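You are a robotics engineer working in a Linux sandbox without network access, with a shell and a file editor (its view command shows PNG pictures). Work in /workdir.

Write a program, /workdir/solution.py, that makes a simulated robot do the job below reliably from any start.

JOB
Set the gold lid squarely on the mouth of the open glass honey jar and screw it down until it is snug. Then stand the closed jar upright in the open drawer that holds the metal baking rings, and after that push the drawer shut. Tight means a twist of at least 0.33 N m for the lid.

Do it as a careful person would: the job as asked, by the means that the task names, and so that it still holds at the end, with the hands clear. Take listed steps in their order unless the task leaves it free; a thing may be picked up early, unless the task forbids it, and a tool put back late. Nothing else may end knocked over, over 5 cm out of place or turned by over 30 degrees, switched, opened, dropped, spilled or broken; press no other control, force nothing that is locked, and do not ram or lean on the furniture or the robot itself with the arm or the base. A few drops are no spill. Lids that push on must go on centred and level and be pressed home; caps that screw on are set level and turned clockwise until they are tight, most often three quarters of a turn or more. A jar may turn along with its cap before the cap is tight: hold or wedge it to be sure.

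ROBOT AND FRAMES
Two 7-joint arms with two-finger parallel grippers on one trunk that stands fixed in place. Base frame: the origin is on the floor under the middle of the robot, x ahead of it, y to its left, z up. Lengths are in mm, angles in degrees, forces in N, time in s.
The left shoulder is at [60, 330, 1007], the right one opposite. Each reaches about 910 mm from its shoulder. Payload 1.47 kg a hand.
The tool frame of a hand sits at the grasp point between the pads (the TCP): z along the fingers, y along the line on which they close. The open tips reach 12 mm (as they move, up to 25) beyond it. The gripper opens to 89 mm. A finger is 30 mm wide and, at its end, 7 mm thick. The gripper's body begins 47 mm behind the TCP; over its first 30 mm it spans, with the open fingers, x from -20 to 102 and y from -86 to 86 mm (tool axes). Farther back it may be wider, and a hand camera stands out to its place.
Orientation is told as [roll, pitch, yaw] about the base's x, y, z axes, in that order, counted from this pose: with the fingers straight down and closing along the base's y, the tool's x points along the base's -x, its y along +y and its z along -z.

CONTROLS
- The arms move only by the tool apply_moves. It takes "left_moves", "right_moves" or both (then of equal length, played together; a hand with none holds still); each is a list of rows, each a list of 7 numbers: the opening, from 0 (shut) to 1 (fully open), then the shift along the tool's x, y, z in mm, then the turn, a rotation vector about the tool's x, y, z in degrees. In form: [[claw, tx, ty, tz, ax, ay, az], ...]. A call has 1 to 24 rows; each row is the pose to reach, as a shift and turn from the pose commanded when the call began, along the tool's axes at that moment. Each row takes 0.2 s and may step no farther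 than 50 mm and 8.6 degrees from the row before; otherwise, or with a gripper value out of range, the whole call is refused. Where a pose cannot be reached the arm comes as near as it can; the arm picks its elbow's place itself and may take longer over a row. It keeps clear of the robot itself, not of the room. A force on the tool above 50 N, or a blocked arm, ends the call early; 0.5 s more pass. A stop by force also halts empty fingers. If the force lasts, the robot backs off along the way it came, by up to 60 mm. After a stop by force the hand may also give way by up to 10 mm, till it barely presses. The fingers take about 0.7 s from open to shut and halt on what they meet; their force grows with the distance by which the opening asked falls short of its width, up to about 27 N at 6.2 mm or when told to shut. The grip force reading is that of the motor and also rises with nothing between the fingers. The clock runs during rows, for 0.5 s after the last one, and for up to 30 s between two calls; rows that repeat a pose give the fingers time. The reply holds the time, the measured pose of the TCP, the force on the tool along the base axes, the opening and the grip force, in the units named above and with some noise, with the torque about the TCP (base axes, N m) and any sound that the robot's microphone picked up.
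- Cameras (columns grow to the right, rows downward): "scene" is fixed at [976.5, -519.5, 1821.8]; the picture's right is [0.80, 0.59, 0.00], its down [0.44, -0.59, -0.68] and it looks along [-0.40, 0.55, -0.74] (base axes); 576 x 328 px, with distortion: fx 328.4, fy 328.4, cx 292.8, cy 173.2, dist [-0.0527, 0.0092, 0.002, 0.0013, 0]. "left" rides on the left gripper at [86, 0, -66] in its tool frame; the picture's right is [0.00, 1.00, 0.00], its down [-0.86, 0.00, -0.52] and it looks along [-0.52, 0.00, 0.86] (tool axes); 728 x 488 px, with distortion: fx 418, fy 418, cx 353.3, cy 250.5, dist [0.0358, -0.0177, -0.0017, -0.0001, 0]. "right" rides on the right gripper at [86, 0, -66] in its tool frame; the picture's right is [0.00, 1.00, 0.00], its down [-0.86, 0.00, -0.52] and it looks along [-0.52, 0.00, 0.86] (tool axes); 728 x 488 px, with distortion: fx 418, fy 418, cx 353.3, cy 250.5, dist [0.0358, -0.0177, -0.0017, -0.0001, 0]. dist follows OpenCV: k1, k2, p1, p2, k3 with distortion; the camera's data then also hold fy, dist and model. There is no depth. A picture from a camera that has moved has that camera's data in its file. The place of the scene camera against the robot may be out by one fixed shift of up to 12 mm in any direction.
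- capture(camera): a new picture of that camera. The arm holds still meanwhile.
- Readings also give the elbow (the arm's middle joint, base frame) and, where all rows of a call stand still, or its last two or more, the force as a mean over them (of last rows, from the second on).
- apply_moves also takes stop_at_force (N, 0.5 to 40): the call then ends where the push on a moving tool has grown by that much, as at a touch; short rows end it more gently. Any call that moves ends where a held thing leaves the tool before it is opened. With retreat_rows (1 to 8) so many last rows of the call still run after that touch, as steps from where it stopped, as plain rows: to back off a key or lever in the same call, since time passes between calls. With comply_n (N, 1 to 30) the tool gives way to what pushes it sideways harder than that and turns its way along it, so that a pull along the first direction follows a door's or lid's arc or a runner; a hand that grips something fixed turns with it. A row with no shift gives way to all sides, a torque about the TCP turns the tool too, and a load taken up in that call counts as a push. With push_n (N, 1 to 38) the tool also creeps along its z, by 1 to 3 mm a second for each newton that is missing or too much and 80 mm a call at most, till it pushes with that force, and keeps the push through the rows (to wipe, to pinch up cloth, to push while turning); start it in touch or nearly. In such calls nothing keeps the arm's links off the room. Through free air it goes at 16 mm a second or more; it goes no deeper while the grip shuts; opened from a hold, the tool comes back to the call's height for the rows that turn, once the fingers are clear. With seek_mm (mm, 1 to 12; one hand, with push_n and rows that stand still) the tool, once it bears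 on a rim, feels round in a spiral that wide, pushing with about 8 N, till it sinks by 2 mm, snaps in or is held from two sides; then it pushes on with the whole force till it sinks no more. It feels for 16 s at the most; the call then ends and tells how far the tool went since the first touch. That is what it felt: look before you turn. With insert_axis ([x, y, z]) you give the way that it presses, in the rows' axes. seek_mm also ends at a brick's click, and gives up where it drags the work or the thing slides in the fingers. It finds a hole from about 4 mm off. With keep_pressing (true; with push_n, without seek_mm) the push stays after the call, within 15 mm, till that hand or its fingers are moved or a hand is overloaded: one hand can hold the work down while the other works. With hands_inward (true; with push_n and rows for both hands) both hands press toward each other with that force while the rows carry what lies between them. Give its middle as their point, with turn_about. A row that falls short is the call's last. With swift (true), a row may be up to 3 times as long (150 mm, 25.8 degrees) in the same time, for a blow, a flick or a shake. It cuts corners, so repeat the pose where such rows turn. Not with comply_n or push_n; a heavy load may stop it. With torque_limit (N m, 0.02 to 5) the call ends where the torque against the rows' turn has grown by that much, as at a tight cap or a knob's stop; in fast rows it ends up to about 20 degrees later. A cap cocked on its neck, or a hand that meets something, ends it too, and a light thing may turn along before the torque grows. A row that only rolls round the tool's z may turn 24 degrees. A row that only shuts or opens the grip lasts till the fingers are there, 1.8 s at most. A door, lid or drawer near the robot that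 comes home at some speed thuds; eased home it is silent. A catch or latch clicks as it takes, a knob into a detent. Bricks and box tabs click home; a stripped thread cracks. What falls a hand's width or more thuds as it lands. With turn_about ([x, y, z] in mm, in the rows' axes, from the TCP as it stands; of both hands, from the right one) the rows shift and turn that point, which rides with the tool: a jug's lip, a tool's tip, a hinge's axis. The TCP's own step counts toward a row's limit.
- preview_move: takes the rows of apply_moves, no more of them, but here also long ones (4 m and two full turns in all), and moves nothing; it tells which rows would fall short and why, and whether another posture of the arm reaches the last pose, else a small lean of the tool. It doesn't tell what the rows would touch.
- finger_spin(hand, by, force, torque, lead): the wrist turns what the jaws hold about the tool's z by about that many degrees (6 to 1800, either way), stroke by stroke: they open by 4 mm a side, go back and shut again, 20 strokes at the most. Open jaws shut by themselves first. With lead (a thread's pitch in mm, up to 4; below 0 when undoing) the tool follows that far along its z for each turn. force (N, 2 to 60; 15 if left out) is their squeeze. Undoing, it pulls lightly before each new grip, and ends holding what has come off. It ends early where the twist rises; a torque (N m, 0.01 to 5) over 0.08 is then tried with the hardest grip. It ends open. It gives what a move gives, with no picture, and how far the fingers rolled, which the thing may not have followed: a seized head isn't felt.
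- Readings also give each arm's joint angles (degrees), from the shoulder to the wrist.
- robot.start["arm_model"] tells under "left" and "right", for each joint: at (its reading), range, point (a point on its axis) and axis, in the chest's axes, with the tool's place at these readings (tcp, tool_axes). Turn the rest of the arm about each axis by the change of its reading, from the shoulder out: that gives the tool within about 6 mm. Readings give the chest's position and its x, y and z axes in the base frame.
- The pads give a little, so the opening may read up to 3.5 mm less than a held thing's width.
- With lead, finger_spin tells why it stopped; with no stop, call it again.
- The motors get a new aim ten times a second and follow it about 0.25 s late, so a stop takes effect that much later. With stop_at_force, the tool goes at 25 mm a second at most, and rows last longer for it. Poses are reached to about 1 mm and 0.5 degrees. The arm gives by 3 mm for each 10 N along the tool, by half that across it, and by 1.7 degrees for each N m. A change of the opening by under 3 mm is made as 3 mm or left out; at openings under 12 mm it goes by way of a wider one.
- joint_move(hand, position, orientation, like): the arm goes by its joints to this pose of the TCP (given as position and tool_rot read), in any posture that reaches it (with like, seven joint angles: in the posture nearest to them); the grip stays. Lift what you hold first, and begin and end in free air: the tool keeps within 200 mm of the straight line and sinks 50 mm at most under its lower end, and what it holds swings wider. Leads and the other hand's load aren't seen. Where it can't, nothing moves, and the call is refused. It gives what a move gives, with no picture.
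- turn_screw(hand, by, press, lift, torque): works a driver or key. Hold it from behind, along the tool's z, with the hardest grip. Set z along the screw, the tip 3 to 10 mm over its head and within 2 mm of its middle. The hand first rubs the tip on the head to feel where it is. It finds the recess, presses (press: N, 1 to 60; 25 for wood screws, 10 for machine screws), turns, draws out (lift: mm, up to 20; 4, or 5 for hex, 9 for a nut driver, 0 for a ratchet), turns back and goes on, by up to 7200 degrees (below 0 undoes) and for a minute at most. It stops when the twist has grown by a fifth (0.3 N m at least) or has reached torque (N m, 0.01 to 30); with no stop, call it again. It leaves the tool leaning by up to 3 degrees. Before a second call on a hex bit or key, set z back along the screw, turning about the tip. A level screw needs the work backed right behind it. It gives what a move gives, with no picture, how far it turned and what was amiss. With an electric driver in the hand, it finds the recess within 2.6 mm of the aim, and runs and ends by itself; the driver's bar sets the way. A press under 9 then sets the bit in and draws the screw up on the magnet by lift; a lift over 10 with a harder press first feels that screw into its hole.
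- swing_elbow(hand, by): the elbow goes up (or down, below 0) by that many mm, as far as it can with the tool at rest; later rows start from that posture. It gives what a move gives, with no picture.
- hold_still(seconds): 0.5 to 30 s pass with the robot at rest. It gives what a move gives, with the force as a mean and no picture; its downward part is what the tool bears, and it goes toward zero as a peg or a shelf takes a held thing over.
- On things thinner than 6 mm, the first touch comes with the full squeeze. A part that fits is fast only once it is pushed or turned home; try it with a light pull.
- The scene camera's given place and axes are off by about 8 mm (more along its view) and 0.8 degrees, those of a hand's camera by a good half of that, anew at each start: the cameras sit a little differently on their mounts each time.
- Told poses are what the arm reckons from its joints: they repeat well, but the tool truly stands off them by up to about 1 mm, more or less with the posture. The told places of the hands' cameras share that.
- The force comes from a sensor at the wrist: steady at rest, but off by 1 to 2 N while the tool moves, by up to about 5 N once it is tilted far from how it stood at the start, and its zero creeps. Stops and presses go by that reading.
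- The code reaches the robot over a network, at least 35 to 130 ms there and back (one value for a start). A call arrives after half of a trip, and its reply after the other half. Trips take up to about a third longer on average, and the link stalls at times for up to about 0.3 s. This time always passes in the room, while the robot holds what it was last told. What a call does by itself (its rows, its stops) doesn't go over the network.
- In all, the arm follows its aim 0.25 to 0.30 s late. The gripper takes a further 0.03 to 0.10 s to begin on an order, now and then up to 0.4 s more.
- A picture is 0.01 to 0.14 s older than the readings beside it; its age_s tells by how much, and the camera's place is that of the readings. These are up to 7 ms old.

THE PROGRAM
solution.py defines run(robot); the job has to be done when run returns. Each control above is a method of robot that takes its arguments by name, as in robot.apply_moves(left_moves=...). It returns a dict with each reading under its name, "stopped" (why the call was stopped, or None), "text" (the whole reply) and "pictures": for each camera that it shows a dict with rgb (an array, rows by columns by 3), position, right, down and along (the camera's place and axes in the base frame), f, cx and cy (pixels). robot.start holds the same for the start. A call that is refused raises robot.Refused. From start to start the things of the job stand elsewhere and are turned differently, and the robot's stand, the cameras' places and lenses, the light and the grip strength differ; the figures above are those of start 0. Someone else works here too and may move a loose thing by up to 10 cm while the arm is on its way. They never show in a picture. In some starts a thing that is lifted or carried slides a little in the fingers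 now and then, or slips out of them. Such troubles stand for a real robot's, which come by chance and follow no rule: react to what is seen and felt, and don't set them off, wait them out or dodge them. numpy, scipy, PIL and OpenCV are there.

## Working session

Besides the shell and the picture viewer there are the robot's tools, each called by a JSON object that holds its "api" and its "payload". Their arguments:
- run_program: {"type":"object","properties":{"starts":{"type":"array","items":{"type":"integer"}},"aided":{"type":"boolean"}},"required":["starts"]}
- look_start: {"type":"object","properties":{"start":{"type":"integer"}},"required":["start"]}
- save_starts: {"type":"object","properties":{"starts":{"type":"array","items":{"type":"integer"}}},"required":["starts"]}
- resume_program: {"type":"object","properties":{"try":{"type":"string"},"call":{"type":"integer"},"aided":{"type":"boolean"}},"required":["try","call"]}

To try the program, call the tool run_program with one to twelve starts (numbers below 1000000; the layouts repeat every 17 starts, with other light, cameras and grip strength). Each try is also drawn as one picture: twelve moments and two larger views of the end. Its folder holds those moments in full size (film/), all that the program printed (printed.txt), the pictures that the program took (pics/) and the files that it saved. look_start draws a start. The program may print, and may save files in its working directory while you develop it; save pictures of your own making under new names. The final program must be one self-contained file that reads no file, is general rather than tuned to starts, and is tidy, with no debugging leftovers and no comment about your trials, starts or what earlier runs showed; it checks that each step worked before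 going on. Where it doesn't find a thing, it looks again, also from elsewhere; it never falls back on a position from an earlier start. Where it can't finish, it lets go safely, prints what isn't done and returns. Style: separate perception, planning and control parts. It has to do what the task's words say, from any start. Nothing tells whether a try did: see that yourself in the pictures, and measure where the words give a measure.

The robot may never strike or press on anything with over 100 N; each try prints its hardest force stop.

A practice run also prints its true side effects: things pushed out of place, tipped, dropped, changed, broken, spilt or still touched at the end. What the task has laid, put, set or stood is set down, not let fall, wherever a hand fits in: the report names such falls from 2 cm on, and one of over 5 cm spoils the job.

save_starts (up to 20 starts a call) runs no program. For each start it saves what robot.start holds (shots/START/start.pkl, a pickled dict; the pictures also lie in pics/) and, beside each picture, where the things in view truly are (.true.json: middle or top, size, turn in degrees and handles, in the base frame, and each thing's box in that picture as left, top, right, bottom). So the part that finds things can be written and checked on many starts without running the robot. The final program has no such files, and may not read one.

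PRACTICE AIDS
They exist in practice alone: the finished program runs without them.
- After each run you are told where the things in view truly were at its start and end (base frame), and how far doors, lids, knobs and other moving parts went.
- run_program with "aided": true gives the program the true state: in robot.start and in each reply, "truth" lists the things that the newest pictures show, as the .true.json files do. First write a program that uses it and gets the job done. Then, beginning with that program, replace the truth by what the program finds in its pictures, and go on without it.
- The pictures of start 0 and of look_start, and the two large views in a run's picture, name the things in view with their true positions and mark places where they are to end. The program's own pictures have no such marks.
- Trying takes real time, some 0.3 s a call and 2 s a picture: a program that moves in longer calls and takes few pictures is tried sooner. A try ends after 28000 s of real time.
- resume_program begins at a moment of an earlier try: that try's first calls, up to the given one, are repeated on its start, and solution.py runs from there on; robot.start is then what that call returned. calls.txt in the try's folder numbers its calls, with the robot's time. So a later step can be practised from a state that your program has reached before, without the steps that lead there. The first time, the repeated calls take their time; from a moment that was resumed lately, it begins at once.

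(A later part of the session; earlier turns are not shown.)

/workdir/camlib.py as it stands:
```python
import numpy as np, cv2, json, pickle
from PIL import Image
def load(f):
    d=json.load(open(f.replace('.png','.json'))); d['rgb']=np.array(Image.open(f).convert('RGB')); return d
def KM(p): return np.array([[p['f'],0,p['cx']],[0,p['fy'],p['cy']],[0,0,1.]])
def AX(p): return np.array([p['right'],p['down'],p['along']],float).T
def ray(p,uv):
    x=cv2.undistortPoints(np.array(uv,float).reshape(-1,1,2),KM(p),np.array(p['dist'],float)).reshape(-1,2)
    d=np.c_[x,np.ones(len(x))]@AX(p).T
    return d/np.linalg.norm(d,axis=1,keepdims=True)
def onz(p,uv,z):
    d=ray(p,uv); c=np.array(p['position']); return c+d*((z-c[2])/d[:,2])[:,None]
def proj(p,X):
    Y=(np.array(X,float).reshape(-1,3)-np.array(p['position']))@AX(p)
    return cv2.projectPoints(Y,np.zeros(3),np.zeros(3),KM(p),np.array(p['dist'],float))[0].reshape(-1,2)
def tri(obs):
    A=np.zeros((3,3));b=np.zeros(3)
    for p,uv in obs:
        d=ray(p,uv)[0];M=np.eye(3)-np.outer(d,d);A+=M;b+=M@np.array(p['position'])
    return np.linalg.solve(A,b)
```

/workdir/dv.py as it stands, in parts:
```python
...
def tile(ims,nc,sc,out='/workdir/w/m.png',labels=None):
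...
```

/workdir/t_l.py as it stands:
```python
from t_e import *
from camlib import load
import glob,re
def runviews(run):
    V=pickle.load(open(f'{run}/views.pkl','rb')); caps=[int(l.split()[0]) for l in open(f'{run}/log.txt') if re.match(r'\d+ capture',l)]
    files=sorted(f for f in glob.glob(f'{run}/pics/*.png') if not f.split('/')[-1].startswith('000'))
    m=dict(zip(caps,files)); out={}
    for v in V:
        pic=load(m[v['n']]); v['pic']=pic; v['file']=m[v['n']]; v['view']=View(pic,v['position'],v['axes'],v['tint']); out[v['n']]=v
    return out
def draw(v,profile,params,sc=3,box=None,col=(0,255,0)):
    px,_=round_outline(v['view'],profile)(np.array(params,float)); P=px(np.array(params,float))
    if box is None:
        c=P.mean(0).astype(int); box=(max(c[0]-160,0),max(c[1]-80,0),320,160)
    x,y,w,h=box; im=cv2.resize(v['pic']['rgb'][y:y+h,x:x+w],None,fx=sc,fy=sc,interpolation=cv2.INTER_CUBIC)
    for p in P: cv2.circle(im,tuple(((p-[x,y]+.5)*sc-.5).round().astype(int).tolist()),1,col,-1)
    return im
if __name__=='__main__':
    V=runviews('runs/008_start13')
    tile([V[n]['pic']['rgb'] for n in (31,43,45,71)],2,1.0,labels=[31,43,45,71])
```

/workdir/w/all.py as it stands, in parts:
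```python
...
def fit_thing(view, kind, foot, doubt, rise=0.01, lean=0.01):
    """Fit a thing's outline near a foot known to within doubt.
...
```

{"api": "run_program", "payload": {"starts": [0,1,2,3,5,7,9,11], "aided": true}}

```text
start 0: the program ran to its end; ended at 231 s after 119 calls; force stops 0; side effects: none; picture: runs/009_start0/film.png
truly, at the start (base frame, mm): honey jar middle [646.0, 410.0, 958.0], turned 127.0 degrees; u tin drawer top [842.0, -84.0, 739.0], turned -45.0 degrees; mould drawer middle [795.0, -131.0, 766.0], slid to 200.0 (shut 0.0, open 380.0); night light middle [635.0, 770.0, 980.0], turned -45.0 degrees; potted lemon tree middle [682.0, 851.0, 1281.0], turned -135.0 degrees
truly, at the end (base frame, mm): honey jar middle [752.0, 94.0, 787.0], turned 112.0 degrees; mould drawer middle [937.0, 11.0, 766.0], slid to -0.0 (shut 0.0, open 380.0); night light middle [635.0, 770.0, 980.0], turned -45.0 degrees; plug-in charger middle [725.0, 712.0, 980.0], turned -45.0 degrees; potted lemon tree middle [682.0, 851.0, 1281.0], turned -135.0 degrees
truly, parts that move: mould drawer slides from 0 (shut) to 380 (open) mm: 200 at the start, 0 to 200 on the way, -0 at the end; spoon drawer slides from 0 (shut) to 380 (open) mm: 0 at the start, 0 to 0 on the way, 0 at the end
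The lid is on, with a twist of 0.51 N m.
The jar stands in the drawer.
The drawer is shut. [119 calls, 581 s]

start 1: the program ran to its end; ended at 290 s after 155 calls; force stops 0; side effects: none; picture: runs/009_start1/film.png
truly, at the start (base frame, mm): honey jar middle [560.0, -130.0, 958.0], turned -86.0 degrees; u tin drawer top [585.0, -505.0, 739.0], turned -90.0 degrees; mould drawer middle [519.0, -505.0, 766.0], slid to 200.0 (shut 0.0, open 380.0)
truly, at the end (base frame, mm): honey jar middle [648.0, -336.0, 787.0], turned -118.0 degrees; mould drawer middle [719.0, -505.0, 766.0], slid to -0.0 (shut 0.0, open 380.0)
truly, parts that move: mould drawer slides from 0 (shut) to 380 (open) mm: 200 at the start, 0 to 200 on the way, -0 at the end; spoon drawer slides from 0 (shut) to 380 (open) mm: 0 at the start, 0 to 0 on the way, 0 at the end; baking cupboard door turns from 0 (shut) to 100 (open) degrees: 0 at the start, 0 to 0 on the way, 0 at the end
The lid is on, with a twist of 0.51 N m.
Trouble: the closed jar slipped out of the right hand.
The jar stands in the drawer.
The drawer is shut. [155 calls, 710 s]

start 2: the program ran to its end; ended at 244 s after 132 calls; force stops 0; side effects: none; picture: runs/009_start2/film.png
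truly, at the start (base frame, mm): honey jar middle [509.0, 298.0, 958.0], turned 57.0 degrees; u tin drawer top [771.0, 57.0, 739.0], turned -45.0 degrees; mould drawer middle [725.0, 10.0, 766.0], slid to 200.0 (shut 0.0, open 380.0); lid middle [537.0, 424.0, 917.0], turned -135.0 degrees
truly, at the end (base frame, mm): honey jar middle [686.0, 227.0, 787.0], turned 49.0 degrees; mould drawer middle [866.0, 152.0, 766.0], slid to -0.0 (shut 0.0, open 380.0); spoon drawer middle [431.0, 587.0, 766.0], slid to 0.0 (shut 0.0, open 380.0)
truly, parts that move: mould drawer slides from 0 (shut) to 380 (open) mm: 200 at the start, 0 to 200 on the way, -0 at the end; spoon drawer slides from 0 (shut) to 380 (open) mm: 0 at the start, 0 to 0 on the way, 0 at the end; baking cupboard door turns from 0 (shut) to 100 (open) degrees: 0 at the start, 0 to 0 on the way, 0 at the end
The lid is on, with a twist of 0.46 N m.
The jar stands in the drawer.
The drawer is shut. [132 calls, 589 s]

start 3: the program ran to its end; ended at 370 s after 188 calls; force stops 0; side effects: none; picture: runs/009_start3/film.png
truly, at the start (base frame, mm): honey jar middle [587.0, 241.0, 958.0], turned -162.0 degrees; u tin drawer top [842.0, -14.0, 739.0], turned -45.0 degrees; mould drawer middle [795.0, -60.0, 766.0], slid to 200.0 (shut 0.0, open 380.0)
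truly, at the end (base frame, mm): honey jar middle [765.0, 148.0, 787.0], turned -153.0 degrees; mould drawer middle [937.0, 81.0, 766.0], slid to -0.0 (shut 0.0, open 380.0); spoon drawer middle [502.0, 516.0, 766.0], slid to 0.0 (shut 0.0, open 380.0)
truly, parts that move: mould drawer slides from 0 (shut) to 380 (open) mm: 200 at the start, -0 to 200 on the way, -0 at the end; spoon drawer slides from 0 (shut) to 380 (open) mm: 0 at the start, 0 to 0 on the way, 0 at the end; baking cupboard door turns from 0 (shut) to 100 (open) degrees: 0 at the start, 0 to 0 on the way, 0 at the end
Trouble: the lid is not to be seen over the jar.
Trouble: the lid is not to be seen over the jar.
The lid is on, with a twist of 0.54 N m.
The jar stands in the drawer.
The drawer is shut. [188 calls, 909 s]

start 5: the program ran to its end; ended at 234 s after 118 calls; force stops 0; side effects: none; picture: runs/009_start5/film.png
truly, at the start (base frame, mm): honey jar middle [735.0, 380.0, 958.0], turned -116.0 degrees; u tin drawer top [913.0, -84.0, 739.0], turned -45.0 degrees; mould drawer middle [866.0, -131.0, 766.0], slid to 200.0 (shut 0.0, open 380.0)
truly, at the end (base frame, mm): honey jar middle [835.0, 78.0, 787.0], turned -135.0 degrees; mould drawer middle [1007.0, 11.0, 766.0], slid to -0.0 (shut 0.0, open 380.0)
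truly, parts that move: mould drawer slides from 0 (shut) to 380 (open) mm: 200 at the start, -0 to 200 on the way, -0 at the end; spoon drawer slides from 0 (shut) to 380 (open) mm: 0 at the start, 0 to 0 on the way, 0 at the end
Trouble: joint_move was refused: it found no way there; nothing moved.
The lid is on, with a twist of 0.47 N m.
The jar stands in the drawer.
The drawer is shut. [117 calls, 600 s]

start 7: the program ran to its end; ended at 263 s after 139 calls; force stops 0; side effects: none; picture: runs/009_start7/film.png
truly, at the start (base frame, mm): honey jar middle [712.0, 210.0, 958.0], turned 24.0 degrees; u tin drawer top [771.0, -14.0, 739.0], turned -45.0 degrees; mould drawer middle [725.0, -60.0, 766.0], slid to 200.0 (shut 0.0, open 380.0); night light middle [565.0, 840.0, 980.0], turned -45.0 degrees; potted lemon tree middle [611.0, 921.0, 1281.0], turned -135.0 degrees; plug-in charger middle [655.0, 782.0, 980.0], turned -45.0 degrees
truly, at the end (base frame, mm): mould drawer middle [866.0, 81.0, 766.0], slid to -0.0 (shut 0.0, open 380.0); night light middle [565.0, 840.0, 980.0], turned -45.0 degrees; plug-in charger middle [655.0, 782.0, 980.0], turned -45.0 degrees; spoon drawer middle [431.0, 516.0, 766.0], slid to 0.0 (shut 0.0, open 380.0)
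truly, parts that move: mould drawer slides from 0 (shut) to 380 (open) mm: 200 at the start, -0 to 200 on the way, -0 at the end; spoon drawer slides from 0 (shut) to 380 (open) mm: 0 at the start, 0 to 0 on the way, 0 at the end
Trouble: joint_move was refused: it found no way there; nothing moved.
The lid is on, with a twist of 0.46 N m.
The jar stands in the drawer.
The drawer is shut. [138 calls, 651 s]

start 9: the program ran to its end; ended at 327 s after 178 calls; force stops 0; side effects: none; picture: runs/009_start9/film.png
truly, at the start (base frame, mm): honey jar middle [727.0, 38.0, 958.0], turned -137.0 degrees; u tin drawer top [842.0, -84.0, 739.0], turned -45.0 degrees; mould drawer middle [795.0, -131.0, 766.0], slid to 200.0 (shut 0.0, open 380.0); lid middle [608.0, 283.0, 917.0], turned -135.0 degrees
truly, at the end (base frame, mm): honey jar middle [743.0, 84.0, 787.0], turned -92.0 degrees; mould drawer middle [937.0, 11.0, 766.0], slid to -0.0 (shut 0.0, open 380.0)
truly, parts that move: mould drawer slides from 0 (shut) to 380 (open) mm: 200 at the start, 0 to 200 on the way, -0 at the end; spoon drawer slides from 0 (shut) to 380 (open) mm: 0 at the start, 0 to 0 on the way, 0 at the end
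Trouble: the jar slipped out of the right hand.
The lid is on, with a twist of 0.47 N m.
Trouble: the closed jar slipped out of the left hand.
Trouble: the closed jar slipped out of the left hand.
The jar stands in the drawer.
The drawer is shut. [178 calls, 853 s]

start 11: the program ran to its end; ended at 233 s after 125 calls; force stops 0; side effects: none; picture: runs/009_start11/film.png
truly, at the start (base frame, mm): honey jar middle [682.0, 253.0, 958.0], turned 74.0 degrees; u tin drawer top [771.0, -14.0, 739.0], turned -45.0 degrees; mould drawer middle [725.0, -60.0, 766.0], slid to 200.0 (shut 0.0, open 380.0); night light middle [565.0, 841.0, 980.0], turned -45.0 degrees; potted lemon tree middle [611.0, 921.0, 1281.0], turned -135.0 degrees; plug-in charger middle [655.0, 782.0, 980.0], turned -45.0 degrees
truly, at the end (base frame, mm): mould drawer middle [866.0, 81.0, 766.0], slid to -0.0 (shut 0.0, open 380.0); night light middle [565.0, 841.0, 980.0], turned -45.0 degrees; plug-in charger middle [655.0, 782.0, 980.0], turned -45.0 degrees; spoon drawer middle [431.0, 516.0, 766.0], slid to 0.0 (shut 0.0, open 380.0)
truly, parts that move: mould drawer slides from 0 (shut) to 380 (open) mm: 200 at the start, -0 to 200 on the way, -0 at the end; spoon drawer slides from 0 (shut) to 380 (open) mm: 0 at the start, 0 to 0 on the way, 0 at the end; baking cupboard door turns from 0 (shut) to 100 (open) degrees: 0 at the start, 0 to 0 on the way, 0 at the end
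The lid is on, with a twist of 0.49 N m.
The jar stands in the drawer.
The drawer is shut. [125 calls, 571 s]
```

```bash
cd /workdir; for s in 0 1 2 3 5 7 9 11; do echo "== $s"; grep -h '^##' runs/009_start$s/log.txt | grep -v '^## turn' | cut -c4-90 | sed 's/\(\.[0-9][0-9]\)[0-9]*/\1/g' | tr '\n' '|'; echo; grep -c thud runs/009_start$s/log.txt; done
```

```text
== 0
reach jar [ 0.8 -1.7  0. ] [-1.1  0.6  0. ] 0.39|reach jar [2.5 1.1 0. ] [0.8 0.6 0. ] 0.34|mouth [407.16 367.12 910.84] 0.52|reach lid [-0.1  1.  -0. ] [ 0.2  0.1 -0. ] 0.82|lid [ 0.72 -0.59  0.19] [-2.6  1.7] 0.36|lid [0.57 0.11 0.14] [-1.4  0.8] 0.52|lid [0.11 0.04 0.45] [-1.5  0.9] 0.56|seat 0.85 [0.6 0.1 0.7]|lid [-0.08  0.45  2.27] [-0.6  0.3] 0.78|lid [ 0.45  0.36 -0.7 ] [-0.6  0.6] 0.78|The lid is on, with a twist of 0.51 N m.|reach closed jar [-0.1 -0.1 -0.9] [ 0.3  0.5 -0. ] 0.66|stowed [-0.9 -0.1 -4. ] 0.9|The jar stands in the drawer.|touch -195.0 -3.53|push -59.6 -3.46|push -39.3 -3.32|push -19.7 -3.39|push -9.6 -0.35|home -0.0 -3.25|out False|The drawer is shut.|
1
== 1
reach jar [0.3 0.5 0. ] [-0.4 -0.1  0. ] 0.41|reach lid [ 0.3  0.8 -0. ] [-0.5  0.3 -0. ] 0.87|reach jar [ 1.1 -0.8  0. ] [ 1.4 -0.3  0. ] 0.36|mouth [ 596.73 -298.92  911.21] 0.59|reach lid [-0.  -0.6 -0. ] [ 0.1  0.2 -0. ] 0.74|lid [ 0.75 -0.03 -5.44] [0.2 1.6] 0.64|lid [ 0.54  0.06 -5.39] [0.3 1.8] 0.59|lid [-0.14 -0.   -5.26] [0.3 1.8] 0.61|seat 1.26 [ 1.  -0.5  0. ]|lid [ 0.48 -0.59  1.85] [0.4 0.4] 0.67|lid [ 0.78 -0.45 -1.11] [0.5 0.6] 0.84|The lid is on, with a twist of 0.51 N m.|reach closed jar [-0.1 -0.1 -1.2] [ 0.3 -0.4 -0. ] 0.57|Trouble: the closed jar slipped out of the right hand.|reach closed jar [-0.7  0.2 -0. ] [ 0.4 -0.1 -0. ] 0.6|stowed [  4.7   0.  -11.4] 0.52|The jar stands in the drawer.|touch -191.1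 -2.39|push -59.3 -1.40|push -40.6 -2.40|push -17.9 0.60|push -10.8 0.60|home -2.0 -0.79|out False|The drawer is shut.|
1
== 2
reach jar [ 1.3 -0.2 -0. ] [-0.2 -0.  -0. ] 0.31|reach jar [ 0.8 -1.   0. ] [0.6 0.5 0. ] 0.38|mouth [616.7  224.04 911.02] 0.53|reach lid [ 1.3 -1.  -0. ] [-0.8  0.1 -0. ] 0.68|lid [ 0.43 -0.34 -0.26] [-2.3  2.1] 0.48|lid [ 0.55  0.08 -0.19] [-1.   1.7] 0.57|lid [-0.5   0.   -0.23] [-1.5  1.6] 0.52|lid [-0.49  0.01 -0.25] [-1.   1.7] 0.56|lid [ 0.48 -0.03 -0.29] [-0.9  1.8] 0.56|lid [0.48 0.06 0.68] [-0.9  1.7] 0.54|seat 1.12 [-0.6  0.1  0.5]|lid [0.51 0.32 2.19] [-1.3  2.5] 0.6|lid [ 0.75  0.13 -1.08] [-1.1  1.6] 0.65|The lid is on, with a twist of 0.46 N m.|reach closed jar [ 1.6 -0.8 -1. ] [-0.7  0.8  0. ] 0.44|stowed [ 0.5 -0.3 -1.5] 0.92|The jar stands in the drawer.|touch -192.3 -1.76|push -60.3 -2.61|push -40.4 -2.61|push -18.0 0.28|push -10.9 0.49|home -0.8 0.21|out False|The drawer is shut.|
1
== 3
reach jar [ 1.1 -1.8  0. ] [-0.9  0.3  0. ] 0.53|reach jar [1.8 3.5 0. ] [-1. -1.  0.] 0.38|mouth [423.39 423.72 911.75] 0.56|reach lid [-0.3 -1.7 -0. ] [-0.8 -0.  -0. ] 0.39|lid [-0.44 -1.74 -0.2 ] [-2.8  1.9] 0.31|Trouble: the lid is not to be seen over the jar.|reach jar [-0.4  0.7  0. ] [-0.8 -2.5  0. ] 0.37|mouth [424.   423.56 910.87] 0.58|reach lid [-0.2 -1.7 -0. ] [-1.  -0.1 -0. ] 0.39|lid [-0.75 -0.55 -1.  ] [-3.1  0.6] 0.32|Trouble: the lid is not to be seen over the jar.|reach jar [-0.5  0.5  0. ] [-1.4 -1.3  0. ] 0.38|mouth [423.57 423.85 910.82] 0.62|reach lid [-0.3 -1.6 -0. ] [-1.  -0.2 -0. ] 0.39|lid [-1.07 -1.05  0.4 ] [-2.4  1.4] 0.34|lid [ 0.22 -0.39  0.52] [-2.5  0.6] 0.34|seat 1.08 [-0.3  0.2  0.7]|lid [0.31 0.27 2.3 ] [-0.7  0.4] 0.69|lid [ 0.97 -0.16 -0.69] [-1.   1.3] 0.62|The lid is on, with a twist of 0.54 N m.|reach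 closed jar [ 2.2  0.  -0.8] [-0.1 -0.9 -0. ] 0.49|stowed [-1.9 -0.9 -4.8] 0.9|The jar stands in the drawer.|touch -192.5 -2.89|push -59.0 -2.83|push -40.3 -2.47|push -19.3 -0.00|push -10.3 0.14|home -2.2 -1.34|out False|The drawer is shut.|
1
== 5
reach jar [-0.9 -2.   0. ] [-1.   1.6  0. ] 0.34|Trouble: joint_move was refused: it found no way there; nothing moved.|reach jar [3.7 0.4 0. ] [-1.2  0.   0. ] 0.43|mouth [494.82 349.13 911.19] 0.59|reach lid [-2.2 -0.2  0. ] [-0.   0.2 -0. ] 0.88|lid [ 0.47 -1.78  0.77] [-3.5  1.8] 0.35|lid [-0.21  0.26  0.61] [-3.2  2.1] 0.33|seat 1.19 [-0.3 -0.6  0.8]|lid [0.17 0.78 2.  ] [-0.2  0.1] 0.56|lid [ 0.76  0.86 -2.45] [-4.2 -2.1] 0.49|The lid is on, with a twist of 0.47 N m.|reach closed jar [-0.   1.2 -1.2] [-0.2  0.2 -0. ] 0.52|stowed [ 1.7  3.6 -8.8] 0.52|The jar stands in the drawer.|touch -191.3 -3.04|push -59.0 -2.12|push -40.2 -3.11|push -18.9 -0.91|push -10.2 -0.14|home -1.9 -2.68|out False|The drawer is shut.|
1
== 7
Trouble: joint_move was refused: it found no way there; nothing moved.|reach jar [1.2 0.3 0. ] [-0.9 -0.   0. ] 0.34|reach jar [ 0.3 -2.1 -0. ] [0.4 0.1 0. ] 0.55|mouth [597.16 171.67 910.67] 0.52|reach lid [ 0.6 -0.4  0. ] [-0.6  0.5 -0. ] 0.77|lid [ 0.08 -0.02 -0.61] [-0.5  2.2] 0.48|seat -5.39 [ 0.  -0.1  0. ]|lid [ 0.17  0.3  -0.55] [-0.5  2.9] 0.48|seat 1.75 [-0.7  0.1  1.1]|lid [0.04 0.7  0.11] [2.1 5.7] 0.4|lid [-0.17  0.68 -2.61] [1.8 6.2] 0.47|The lid is on, with a twist of 0.46 N m.|reach closed jar [-1.2 -0.2 -0.7] [ 1.6  0.6 -0. ] 0.44|stowed [-0.1  0.1 -2.8] 0.99|The jar stands in the drawer.|touch -191.2 -0.14|push -59.6 0.06|push -40.1 0.13|push -19.3 1.12|push -10.0 2.68|home -0.7 -0.99|out False|The drawer is shut.|
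1
== 9
reach jar [-0.  -0.4 -0. ] [ 0.9 -0.5  0. ] 0.44|Trouble: the jar slipped out of the right hand.|reach jar [-0.2 -0.8  0. ] [-0.5  0.3  0. ] 0.49|reach jar [ 2.5  0.4 -0. ] [ 0.4  0.1 -0. ] 0.57|mouth [425.75 349.18 910.53] 0.52|reach lid [ 0.2  0.4 -0. ] [ 0.2  0.2 -0. ] 0.74|lid [ 0.87 -1.49 -0.45] [-1.7  1.9] 0.56|lid [ 0.1   0.04 -0.73] [-0.3  0.9] 0.72|seat -5.27 [-0.4  0.4  0.2]|lid [-0.22 -0.03 -0.33] [-0.4  0.5] 0.69|seat -5.67 [-0.3  0.1  0.6]|lid [-0.77 -0.06 -0.12] [-0.3  0.4] 0.68|lid [ 0.33  0.21 -0.3 ] [0.1 0.8] 0.73|seat 1.8 [0.4 0.5 0.1]|lid [0.7  0.73 1.54] [-0.4  0.3] 0.65|lid [ 0.58  0.64 -1.07] [-0.6  0.5] 0.79|The lid is on, with a twist of 0.47 N m.|reach closed jar [ 0.1  0.7 -0.5] [ 0.1  0.3 -0. ] 0.69|Trouble: the closed jar slipped out of the left hand.|reach closed jar [-0.4 -0.4 -0. ] [ 0.4  0.2 -0. ] 0.68|Trouble: the closed jar slipped out of the left hand.|reach closed jar [-0.7 -0.6 -0. ] [ 0.1  0.  -0. ] 0.69|stowed [-3.8 -0.4 -6. ] 0.89|The jar stands in the drawer.|touch -191.9 -2.96|push -58.9 -2.53|push -41.0 -2.61|push -18.5 0.00|push -9.8 0.14|home -1.4 -2.68|out False|The drawer is shut.|
1
== 11
reach jar [ 2.  -2.9  0. ] [-0.   0.9  0. ] 0.37|reach jar [0.9 1.6 0. ] [0.7 0.3 0. ] 0.41|mouth [598.41 174.62 910.77] 0.55|reach lid [-0.  0. -0.] [ 0.   0.2 -0. ] 0.44|lid [-0.44 -0.67 -0.7 ] [-2.3  3.1] 0.38|lid [ 0.27  0.36 -0.7 ] [-2.   2.9] 0.41|lid [-0.74 -0.32 -0.72] [-2.1  3.3] 0.42|lid [ 0.17  0.25 -0.75] [-1.7  2.8] 0.39|seat 1.55 [0.3 0.  0.5]|lid [0.13 0.91 0.76] [1.6 5.6] 0.34|lid [ 0.45  0.33 -1.3 ] [-1.3  6.6] 0.4|The lid is on, with a twist of 0.49 N m.|reach closed jar [-0.3 -0.5 -0.8] [ 0.9  1.2 -0. ] 0.46|stowed [ 1.   0.4 -2.6] 0.91|The jar stands in the drawer.|touch -190.5 -3.03|push -59.1 -2.96|push -40.2 -3.04|push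 -19.6 -1.90|push -10.4 -0.56|home -1.3 -3.25|out False|The drawer is shut.|
1
```

```bash
cd /workdir && for s in 1 9; do echo "== $s"; grep -B4 -A6 'slipped' runs/009_start$s/log.txt | cut -c1-330; done
```

```text
== 1
## reach closed jar [-0.1 -0.1 -1.2] [ 0.3 -0.4 -0. ] 0.57
115 t203.4 apply r p[595.0, -299.8, 1012.7] r[0.1, 25.0, -176.6] F[0.4, 0.1, -0.3] T-0.01 g88.8 q[2, -5, 1, 124, 0, 36, 0]  
116 t205.2 apply r p[595.0, -299.7, 1012.8] r[0.0, 25.0, -176.6] F[0.2, 0.1, -0.3] T-0.01 g58.8 q[2, -5, 1, 124, 0, 36, 0]  
117 t206.8 apply r p[594.3, -300.4, 1037.8] r[-0.1, 25.5, -176.7] F[0.4, 0.7, 0.1] T-0.03 g0.0 q[2, -7, 1, 122, 0, 39, 0]  ['stopped in row 3 (right hand): the held thing left the tool; the commanded pose is now the measured one']
## Trouble: the closed jar slipped out of the right hand.
118 t208.3 apply r p[594.3, -300.9, 1037.5] r[-0.1, 25.4, -176.8] F[0.3, 0.2, -0.5] T-0.02 g88.8 q[2, -7, 1, 122, 0, 39, 0]  
119 t210.2 apply r p[551.5, -303.7, 1128.0] r[-0.1, 25.5, -176.8] F[0.6, 0.1, -0.5] T-0.01 g88.8 q[2, -17, 1, 117, 0, 54, -1]  
120 t211.6 joint r p[408.2, -337.1, 1140.0] r[-0.1, 30.1, 179.9] F[0.8, 0.3, -0.3] T-0.03 g88.8 q[-2, -48, 0, 139, 1, 60, -2]  
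121 capture right [('honey jar', [600.0, -295.0, 958.0], 0, -113.0), ('lid', [600.0, -295.0, 1003.0], 0, -164.0)]
122 t213.9 joint r p[521.1, -299.7, 1134.5] r[0.0, 40.0, 180.0] F[0.6, 0.6, -0.5] T-0.08 g88.8 q[4, -31, 0, 135, -5, 36, 8]  
123 capture right [('honey jar', [600.0, -295.0, 958.0], 0, -113.0), ('lid', [600.0, -295.0, 1003.0], 0, -164.0)]
== 9
19 t30.9 apply r p[722.2, 34.1, 1011.1] r[0.0, 45.1, -151.0] F[0.2, -0.1, 1.4] T0.05 g88.8 q[29, 30, 0, 90, 0, 15, -1]  
20 t32.7 apply r p[722.5, 34.3, 1011.9] r[0.0, 44.9, -151.1] F[-1.0, 1.0, 3.4] T0.08 g55.1 q[29, 30, 0, 90, 0, 16, 0]  
21 t34.4 apply r p[723.3, 34.4, 1031.1] r[-0.1, 45.1, -151.4] F[0.1, -0.3, -3.4] T0.07 g51.6 q[29, 29, 0, 88, 0, 18, 0]  
22 t35.9 apply r p[664.5, 94.0, 1031.5] r[0.1, 44.8, -144.9] F[-0.1, -0.1, 1.0] T0.05 g0.0 q[34, 25, 1, 93, -2, 16, 1]  ['stopped in row 5 (right hand): the held thing left the tool; the commanded pose is now the measured one']
## Trouble: the jar slipped out of the right hand.
23 t37.3 apply r p[664.2, 94.3, 1031.4] r[0.0, 44.9, -144.9] F[-0.6, 0.5, 1.7] T0.03 g88.8 q[34, 25, 1, 93, -2, 16, 1]  
24 t39.1 apply r p[606.3, 53.1, 1102.3] r[0.0, 44.9, -144.9] F[0.0, 0.0, 1.2] T0.03 g88.8 q[33, 8, 2, 105, -1, 22, 0]  
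25 t40.1 apply r p[606.6, 53.2, 1130.1] r[0.0, 44.9, -144.9] F[0.2, -0.1, 1.4] T0.06 g88.8 q[33, 8, 2, 102, 0, 26, 0]  
26 t41.6 joint r p[655.7, -24.5, 1134.5] r[-0.2, 39.9, -135.4] F[-0.1, 0.0, 1.7] T0.02 g88.8 q[21, 11, 4, 92, 19, 41, -31]  
27 t42.6 apply r p[674.3, -14.9, 1134.9] r[0.4, 40.0, -135.0] F[-0.1, -0.2, 1.5] T0.04 g88.8 q[21, 16, 4, 86, 18, 41, -30]  
28 capture right [('honey jar', [696.0, 56.0, 958.0], 0, -123.0), ('lid', [608.0, 283.0, 917.0], 0, -135.0)]
--
## reach closed jar [ 0.1  0.7 -0.5] [ 0.1  0.3 -0. ] 0.69
116 t197.7 apply l p[423.8, 349.8, 1011.3] r[0.1, 14.7, -177.4] F[-0.3, 0.4, -0.7] T-0.02 g88.8 q[-3, -34, 0, 145, 0, 54, -1]  
117 t199.4 apply l p[423.8, 349.8, 1011.4] r[0.2, 14.7, -177.3] F[-0.3, 0.4, -0.7] T0.03 g58.3 q[-3, -34, 0, 145, 0, 54, -1]  
118 t201.3 apply l p[424.7, 349.4, 1036.4] r[0.0, 15.2, -176.8] F[-0.5, 0.4, 0.0] T-0.01 g0.0 q[-3, -35, 0, 141, 0, 58, 0]  ['stopped in row 3 (left hand): the held thing left the tool; the commanded pose is now the measured one']
## Trouble: the closed jar slipped out of the left hand.
119 t202.7 apply l p[424.5, 349.3, 1035.8] r[0.0, 15.2, -176.9] F[-0.4, 0.6, -0.7] T-0.01 g88.8 q[-3, -35, 0, 141, 0, 58, 0]  
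120 t204.3 apply l p[398.4, 348.0, 1133.0] r[0.0, 15.3, -176.9] F[-0.1, 0.8, -0.7] T-0.02 g88.8 q[-3, -38, 0, 128, 0, 76, 0]  
121 t205.9 joint l p[389.1, 520.5, 1200.6] r[0.1, 0.3, -150.2] F[-0.5, 0.2, -0.6] T0.02 g88.8 q[-30, -14, 0, 92, 0, 101, 0]  
122 t207.7 joint r p[575.9, -84.8, 1140.0] r[-0.2, 29.9, -135.4] F[0.1, 0.3, 1.4] T0.02 g88.8 q[20, -3, 2, 102, 14, 53, -29]  
123 capture right [('honey jar', [428.0, 366.0, 958.0], 0, -103.0), ('lid', [428.0, 366.0, 1003.0], 0, 25.0)]
124 t210.7 joint r p[358.0, 267.1, 1135.0] r[0.1, 40.1, -135.3] F[0.3, 0.1, 1.5] T0.04 g88.8 q[62, 11, 5, 92, -23, 42, 35]  
--
## reach closed jar [-0.4 -0.4 -0. ] [ 0.4  0.2 -0. ] 0.68
133 t224.3 apply l p[426.7, 365.3, 1011.0] r[-0.2, 15.0, -174.6] F[-0.5, 0.3, -0.4] T-0.01 g88.8 q[-5, -33, 0, 144, 0, 54, 0]  
134 t226.1 apply l p[426.8, 365.1, 1012.2] r[-0.3, 15.1, -174.6] F[-0.3, 0.2, 1.8] T0.0 g58.9 q[-5, -33, 0, 144, 0, 54, 0]  
135 t228.3 apply l p[427.3, 367.2, 1036.3] r[0.3, 15.2, -174.2] F[-0.5, 0.3, 0.2] T-0.01 g0.0 q[-5, -34, 0, 141, 0, 58, 0]  ['stopped in row 3 (left hand): the held thing left the tool; the commanded pose is now the measured one']
## Trouble: the closed jar slipped out of the left hand.
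136 t229.7 apply l p[427.3, 367.0, 1036.0] r[0.4, 15.2, -174.2] F[0.0, 0.3, -0.8] T-0.01 g88.8 q[-5, -34, 0, 141, 0, 58, 0]  
137 t231.5 apply l p[401.5, 364.3, 1132.8] r[-0.1, 15.1, -174.3] F[0.0, 0.5, -0.3] T0.0 g88.8 q[-5, -37, 0, 127, 0, 75, 0]  
138 t233.2 joint l p[389.3, 520.7, 1200.3] r[0.2, -0.1, -150.2] F[-0.2, 0.1, -0.2] T0.01 g88.8 q[-31, -13, 0, 92, 0, 101, 0]  
139 t235.8 joint r p[577.0, -85.7, 1140.2] r[0.0, 29.9, -135.3] F[0.0, 0.4, 1.3] T0.0 g88.8 q[19, -2, 2, 102, 14, 53, -29]  
140 capture right [('honey jar', [435.0, 347.0, 958.0], 0, -98.0), ('lid', [435.0, 347.0, 1003.0], 0, 31.0)]
141 t238.1 joint r p[354.0, 268.9, 1134.2] r[-0.1, 39.9, -135.2] F[-0.2, 0.2, 1.6] T0.01 g88.8 q[64, 11, 4, 92, -23, 42, 35]  
```

```bash
cd /workdir && for s in 0 1 2 3 5 7 9 11; do echo "== $s"; awk '/reach closed jar/{buf=""; n=0} {buf=buf"\n"$0} /stowed/{print buf}' runs/009_start$s/log.txt | grep -v '^##' | sed -n '3,7p;10p' | sed 's/ q\[.*\] *{/ {/; s/ q\[.*\] *$//; s/apply //; s/the force on the tool.*//' | cut -c1-150; done
```

```text
== 0
92 t159.7 l p[405.6, 367.7, 1011.3] r[-0.2, 14.9, -173.9] F[-0.8, 0.7, 0.5] T-0.03 g58.1
93 t160.8 l p[405.9, 367.1, 1032.6] r[-0.2, 14.9, -173.9] F[-0.9, 0.3, -4.3] T-0.02 g58.1
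94 t164.2 l p[512.0, 140.3, 1034.6] r[0.5, 15.2, -179.8] F[-0.8, 0.5, -4.1] T-0.02 g58.1
95 t167.4 l p[600.4, -54.5, 1031.5] r[0.1, 14.9, 174.8] F[-0.7, 0.4, -4.6] T-0.01 g58.1
96 t175.5 l p[601.8, -54.4, 846.7] r[-0.3, 15.2, 174.2] F[-0.4, 0.2, -4.1] T-0.01 g58.1 {'stop_at_force': 7.0} 
99 t180.7 l p[575.9, -51.8, 936.9] r[0.0, 14.9, 174.8] F[-1.2, 0.2, 0.2] T0.0 g88.9
== 1
130 t225.2 r p[597.9, -294.7, 1012.6] r[-0.2, 24.9, -176.5] F[0.4, 0.1, -0.5] T0.0 g59.1
131 t226.4 r p[598.1, -294.5, 1034.2] r[0.2, 25.0, -176.3] F[0.4, 0.3, -5.1] T-0.03 g59.1
132 t229.2 r p[439.0, -336.1, 1034.7] r[0.0, 24.8, 179.2] F[0.3, 0.2, -5.0] T-0.02 g59.1
133 t237.5 r p[438.7, -336.1, 847.8] r[0.0, 24.8, 179.2] F[0.4, 0.4, -4.7] T-0.03 g59.1 {'stop_at_force': 7.0} 
134 t239.6 r p[439.6, -335.9, 842.1] r[0.0, 25.4, 179.2] F[0.6, 0.2, -3.4] T-0.03 g59.1 {'stop_at_force': 3.5} ["stopped in row 8 (right hand): 
137 capture right [('honey jar', [443.0, -336.0, 787.0], 0, -118.0), ('lid', [443.0, -336.0, 832.0], 0, -169.0)]
== 2
105 t175.4 l p[614.8, 225.1, 1012.2] r[0.2, 25.1, 169.2] F[0.0, 0.2, -0.2] T-0.02 g58.8
106 t176.6 l p[615.4, 224.0, 1034.2] r[0.2, 25.0, 169.2] F[-0.4, -0.2, -5.1] T0.01 g58.8
107 t179.4 l p[537.7, 80.7, 1034.3] r[-0.3, 24.8, 167.7] F[-0.2, 0.1, -4.9] T-0.01 g58.8
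108 t187.6 l p[537.7, 82.2, 847.1] r[0.2, 24.8, 167.9] F[-0.3, -0.1, -4.9] T0.0 g58.8 {'stop_at_force': 7.0} 
109 t189.9 l p[537.8, 81.5, 841.3] r[0.0, 24.9, 167.6] F[-0.2, -0.4, -3.2] T0.01 g58.8 {'stop_at_force': 3.5} ["stopped in row 9 (left hand): 
112 capture left [('honey jar', [540.0, 81.0, 787.0], 0, 49.0), ('lid', [540.0, 81.0, 832.0], 0, -7.0)]
== 3
160 t296.2 l p[424.0, 422.9, 1011.9] r[0.0, 14.9, -166.0] F[0.1, -0.4, 0.1] T0.0 g59.3
161 t297.4 l p[424.1, 422.8, 1033.0] r[0.0, 14.9, -165.4] F[-0.2, 0.1, -4.5] T-0.01 g59.3
162 t300.8 l p[530.5, 196.4, 1033.4] r[-0.2, 15.0, -173.2] F[-0.1, 0.3, -4.4] T-0.02 g59.3
163 t304.0 l p[618.2, 3.2, 1033.1] r[0.1, 15.4, 179.6] F[-0.3, 0.3, -5.0] T-0.02 g59.3
164 t312.3 l p[618.9, 3.1, 846.6] r[0.1, 14.9, 179.6] F[0.1, 0.0, -4.7] T0.0 g59.3 {'stop_at_force': 7.0} 
167 t317.5 l p[593.3, 3.1, 937.5] r[0.1, 14.9, -179.9] F[-0.2, 0.1, -0.3] T-0.01 g88.7
== 5
90 t161.4 l p[491.9, 350.4, 1012.6] r[0.2, 25.1, -177.7] F[0.1, 0.0, 0.1] T-0.01 g58.3
91 t162.6 l p[492.2, 349.5, 1034.6] r[-0.3, 24.8, -177.4] F[0.3, 0.1, -5.0] T0.0 g58.3
92 t166.0 l p[598.0, 125.1, 1034.9] r[0.2, 24.9, 172.1] F[-0.1, -0.1, -4.4] T0.01 g58.3
93 t170.0 l p[688.1, -66.2, 1035.2] r[0.0, 25.3, 162.7] F[0.1, -0.2, -5.1] T0.01 g58.3
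94 t178.2 l p[688.5, -65.1, 847.0] r[-0.2, 24.8, 162.6] F[0.4, 0.1, -4.6] T-0.02 g58.3 {'stop_at_force': 7.0} 
97 t184.0 l p[648.1, -52.4, 931.6] r[0.4, 25.0, 163.4] F[0.6, 0.1, 0.3] T-0.02 g88.8
== 7
113 t197.4 r p[594.1, 169.2, 1012.8] r[-0.2, 35.3, -136.7] F[-1.8, 3.5, 0.7] T-0.34 g59.3
114 t198.6 r p[594.7, 169.5, 1035.0] r[0.3, 34.9, -136.9] F[-1.6, 3.7, -3.8] T-0.33 g59.3
115 t201.4 r p[545.9, 0.9, 1035.1] r[-0.1, 35.0, -145.6] F[-1.9, 3.8, -3.7] T-0.36 g59.3
116 t209.7 r p[545.1, 0.5, 847.4] r[-0.1, 34.9, -146.1] F[-2.0, 3.5, -3.8] T-0.35 g59.3 {'stop_at_force': 7.0} 
117 t212.0 r p[545.2, 0.8, 842.3] r[-0.1, 35.1, -146.1] F[-1.6, 3.8, -2.2] T-0.36 g59.3 {'stop_at_force': 3.5} ["stopped in row 8 (right hand): 
120 capture right [('honey jar', [549.0, 3.0, 787.0], 0, 10.0), ('lid', [549.0, 3.0, 832.0], 0, 2.0)]
== 9
151 t254.5 l p[434.1, 347.8, 1011.9] r[0.0, 15.1, -177.3] F[-0.1, 0.7, -0.6] T-0.01 g58.3
152 t255.7 l p[434.0, 346.8, 1032.3] r[0.0, 14.7, -177.3] F[0.1, 0.8, -5.5] T-0.02 g58.3
153 t258.9 l p[519.3, 133.8, 1032.8] r[0.1, 14.8, -174.0] F[-0.3, 0.3, -5.1] T-0.01 g58.3
154 t262.1 l p[598.8, -60.1, 1031.9] r[-0.1, 15.4, -170.8] F[-0.4, 0.2, -5.5] T-0.01 g58.3
155 t270.3 l p[597.1, -60.2, 846.9] r[0.1, 14.9, -170.8] F[0.1, 0.3, -5.0] T0.0 g58.3 {'stop_at_force': 7.0} 
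158 t275.6 l p[573.0, -64.6, 937.7] r[0.1, 14.9, -170.8] F[-0.2, 0.3, -0.9] T0.01 g88.8
== 11
100 t167.2 r p[595.5, 172.3, 1013.5] r[-0.1, 35.0, -136.7] F[-0.6, 0.0, 0.9] T-0.02 g59.1
101 t168.4 r p[596.2, 172.0, 1034.4] r[-0.1, 35.0, -137.3] F[-0.5, 0.3, -3.4] T-0.05 g59.1
102 t171.2 r p[539.6, 9.9, 1035.6] r[0.1, 35.0, -144.5] F[-0.6, -0.3, -4.2] T-0.01 g59.1
103 t179.5 r p[539.2, 8.8, 848.2] r[0.1, 35.0, -144.5] F[-1.1, 0.1, -3.5] T-0.06 g59.1 {'stop_at_force': 7.0} 
104 t181.6 r p[540.2, 9.2, 842.7] r[0.1, 35.1, -144.5] F[-1.0, -0.5, -2.4] T-0.01 g59.1 {'stop_at_force': 3.5} ["stopped in row 8 (right hand): 
107 capture right [('honey jar', [544.0, 11.0, 787.0], 0, 57.0), ('lid', [544.0, 11.0, 832.0], 0, -5.0)]
```

View /workdir/runs/009_start9/film.png

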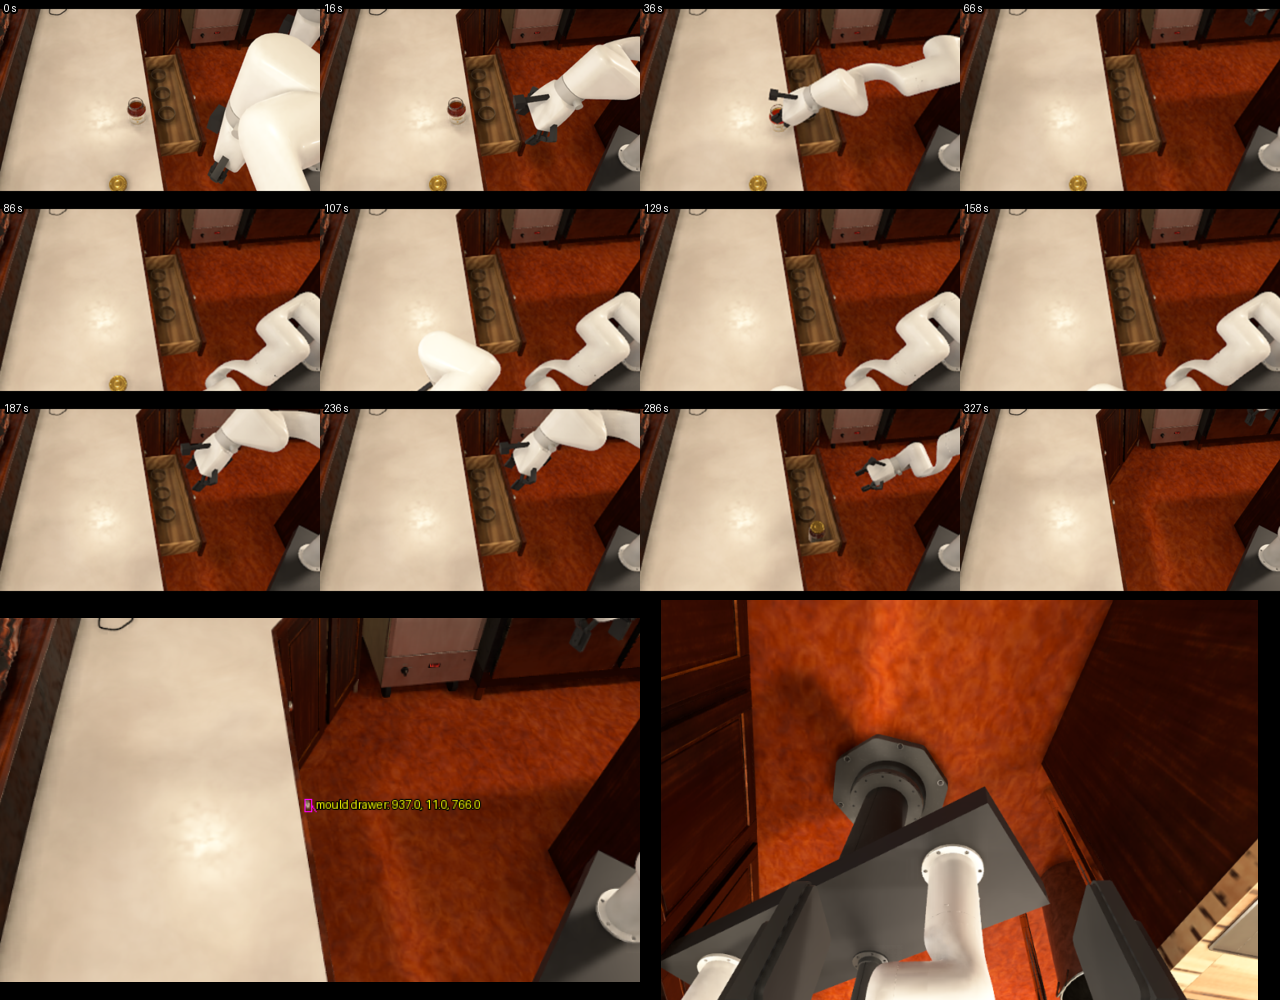

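```bash
cd /workdir && cat > t_m.py <<'E'
from t_l import *
import ast
def capping_views(run):
    """mouth view, hover views, seated view, tight view of the last attempt"""
    V=runviews(run); L=open(f'{run}/log.txt').read().split('\n'); out=dict(hover=[],run=run); last=None; seated=False; cap=None
    for l in L:
        m=re.match(r'(\d+) capture \w+ (.*)',l)
        if m and int(m[1]) in V: last=V[int(m[1])]; last['tr']={t[0]:np.array(t[1]) for t in ast.literal_eval(m[2])}; last['cap']=cap
        m=re.match(r'\d+ t\S+ apply (\w) p(\[.*?\])',l)
        if m: cap=np.array(ast.literal_eval(m[2]))
        if l.startswith('## mouth'): out.update(mouth=last,hover=[],foot=np.array(l.split('[')[1].split(']')[0].split(),float)); seated=False
        if l.startswith('## seat'): seated=float(l.split()[2])>-2.5
        if l.startswith('## turn'): seated='tight'
        if l.startswith('## lid'):
            if seated=='tight': out['tight']=last
            elif seated: out['seated']=last
            else: out['hover'].append(last)
    return out
RUNS=['runs/008_start13']+[f'runs/009_start{s}' for s in (0,1,2,3,5,7,9,11)]
if __name__=='__main__':
    ims=[];lab=[]
    for r,key,z in ((4,'hover',104),(5,'hover',104),(8,'hover',104),(5,'tight',86),(6,'tight',86),(8,'tight',86)):
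        R=capping_views(RUNS[r]); v=R[key][-1] if key=='hover' else R[key]
        f,l,s=fit_thing(v['view'],LID,R['foot']+UP*z,6,rise=3,lean=4)
        ims.append(draw(v,LID_PROFILE,[*f,*l],sc=1,box=(60,0,600,488),col=(0,0,255))); lab.append(f'{RUNS[r][-7:]} {key} {s:.2f}')
    tile(ims,3,1,labels=lab)
E
python3 t_m.py
```

```text
(no output)
```

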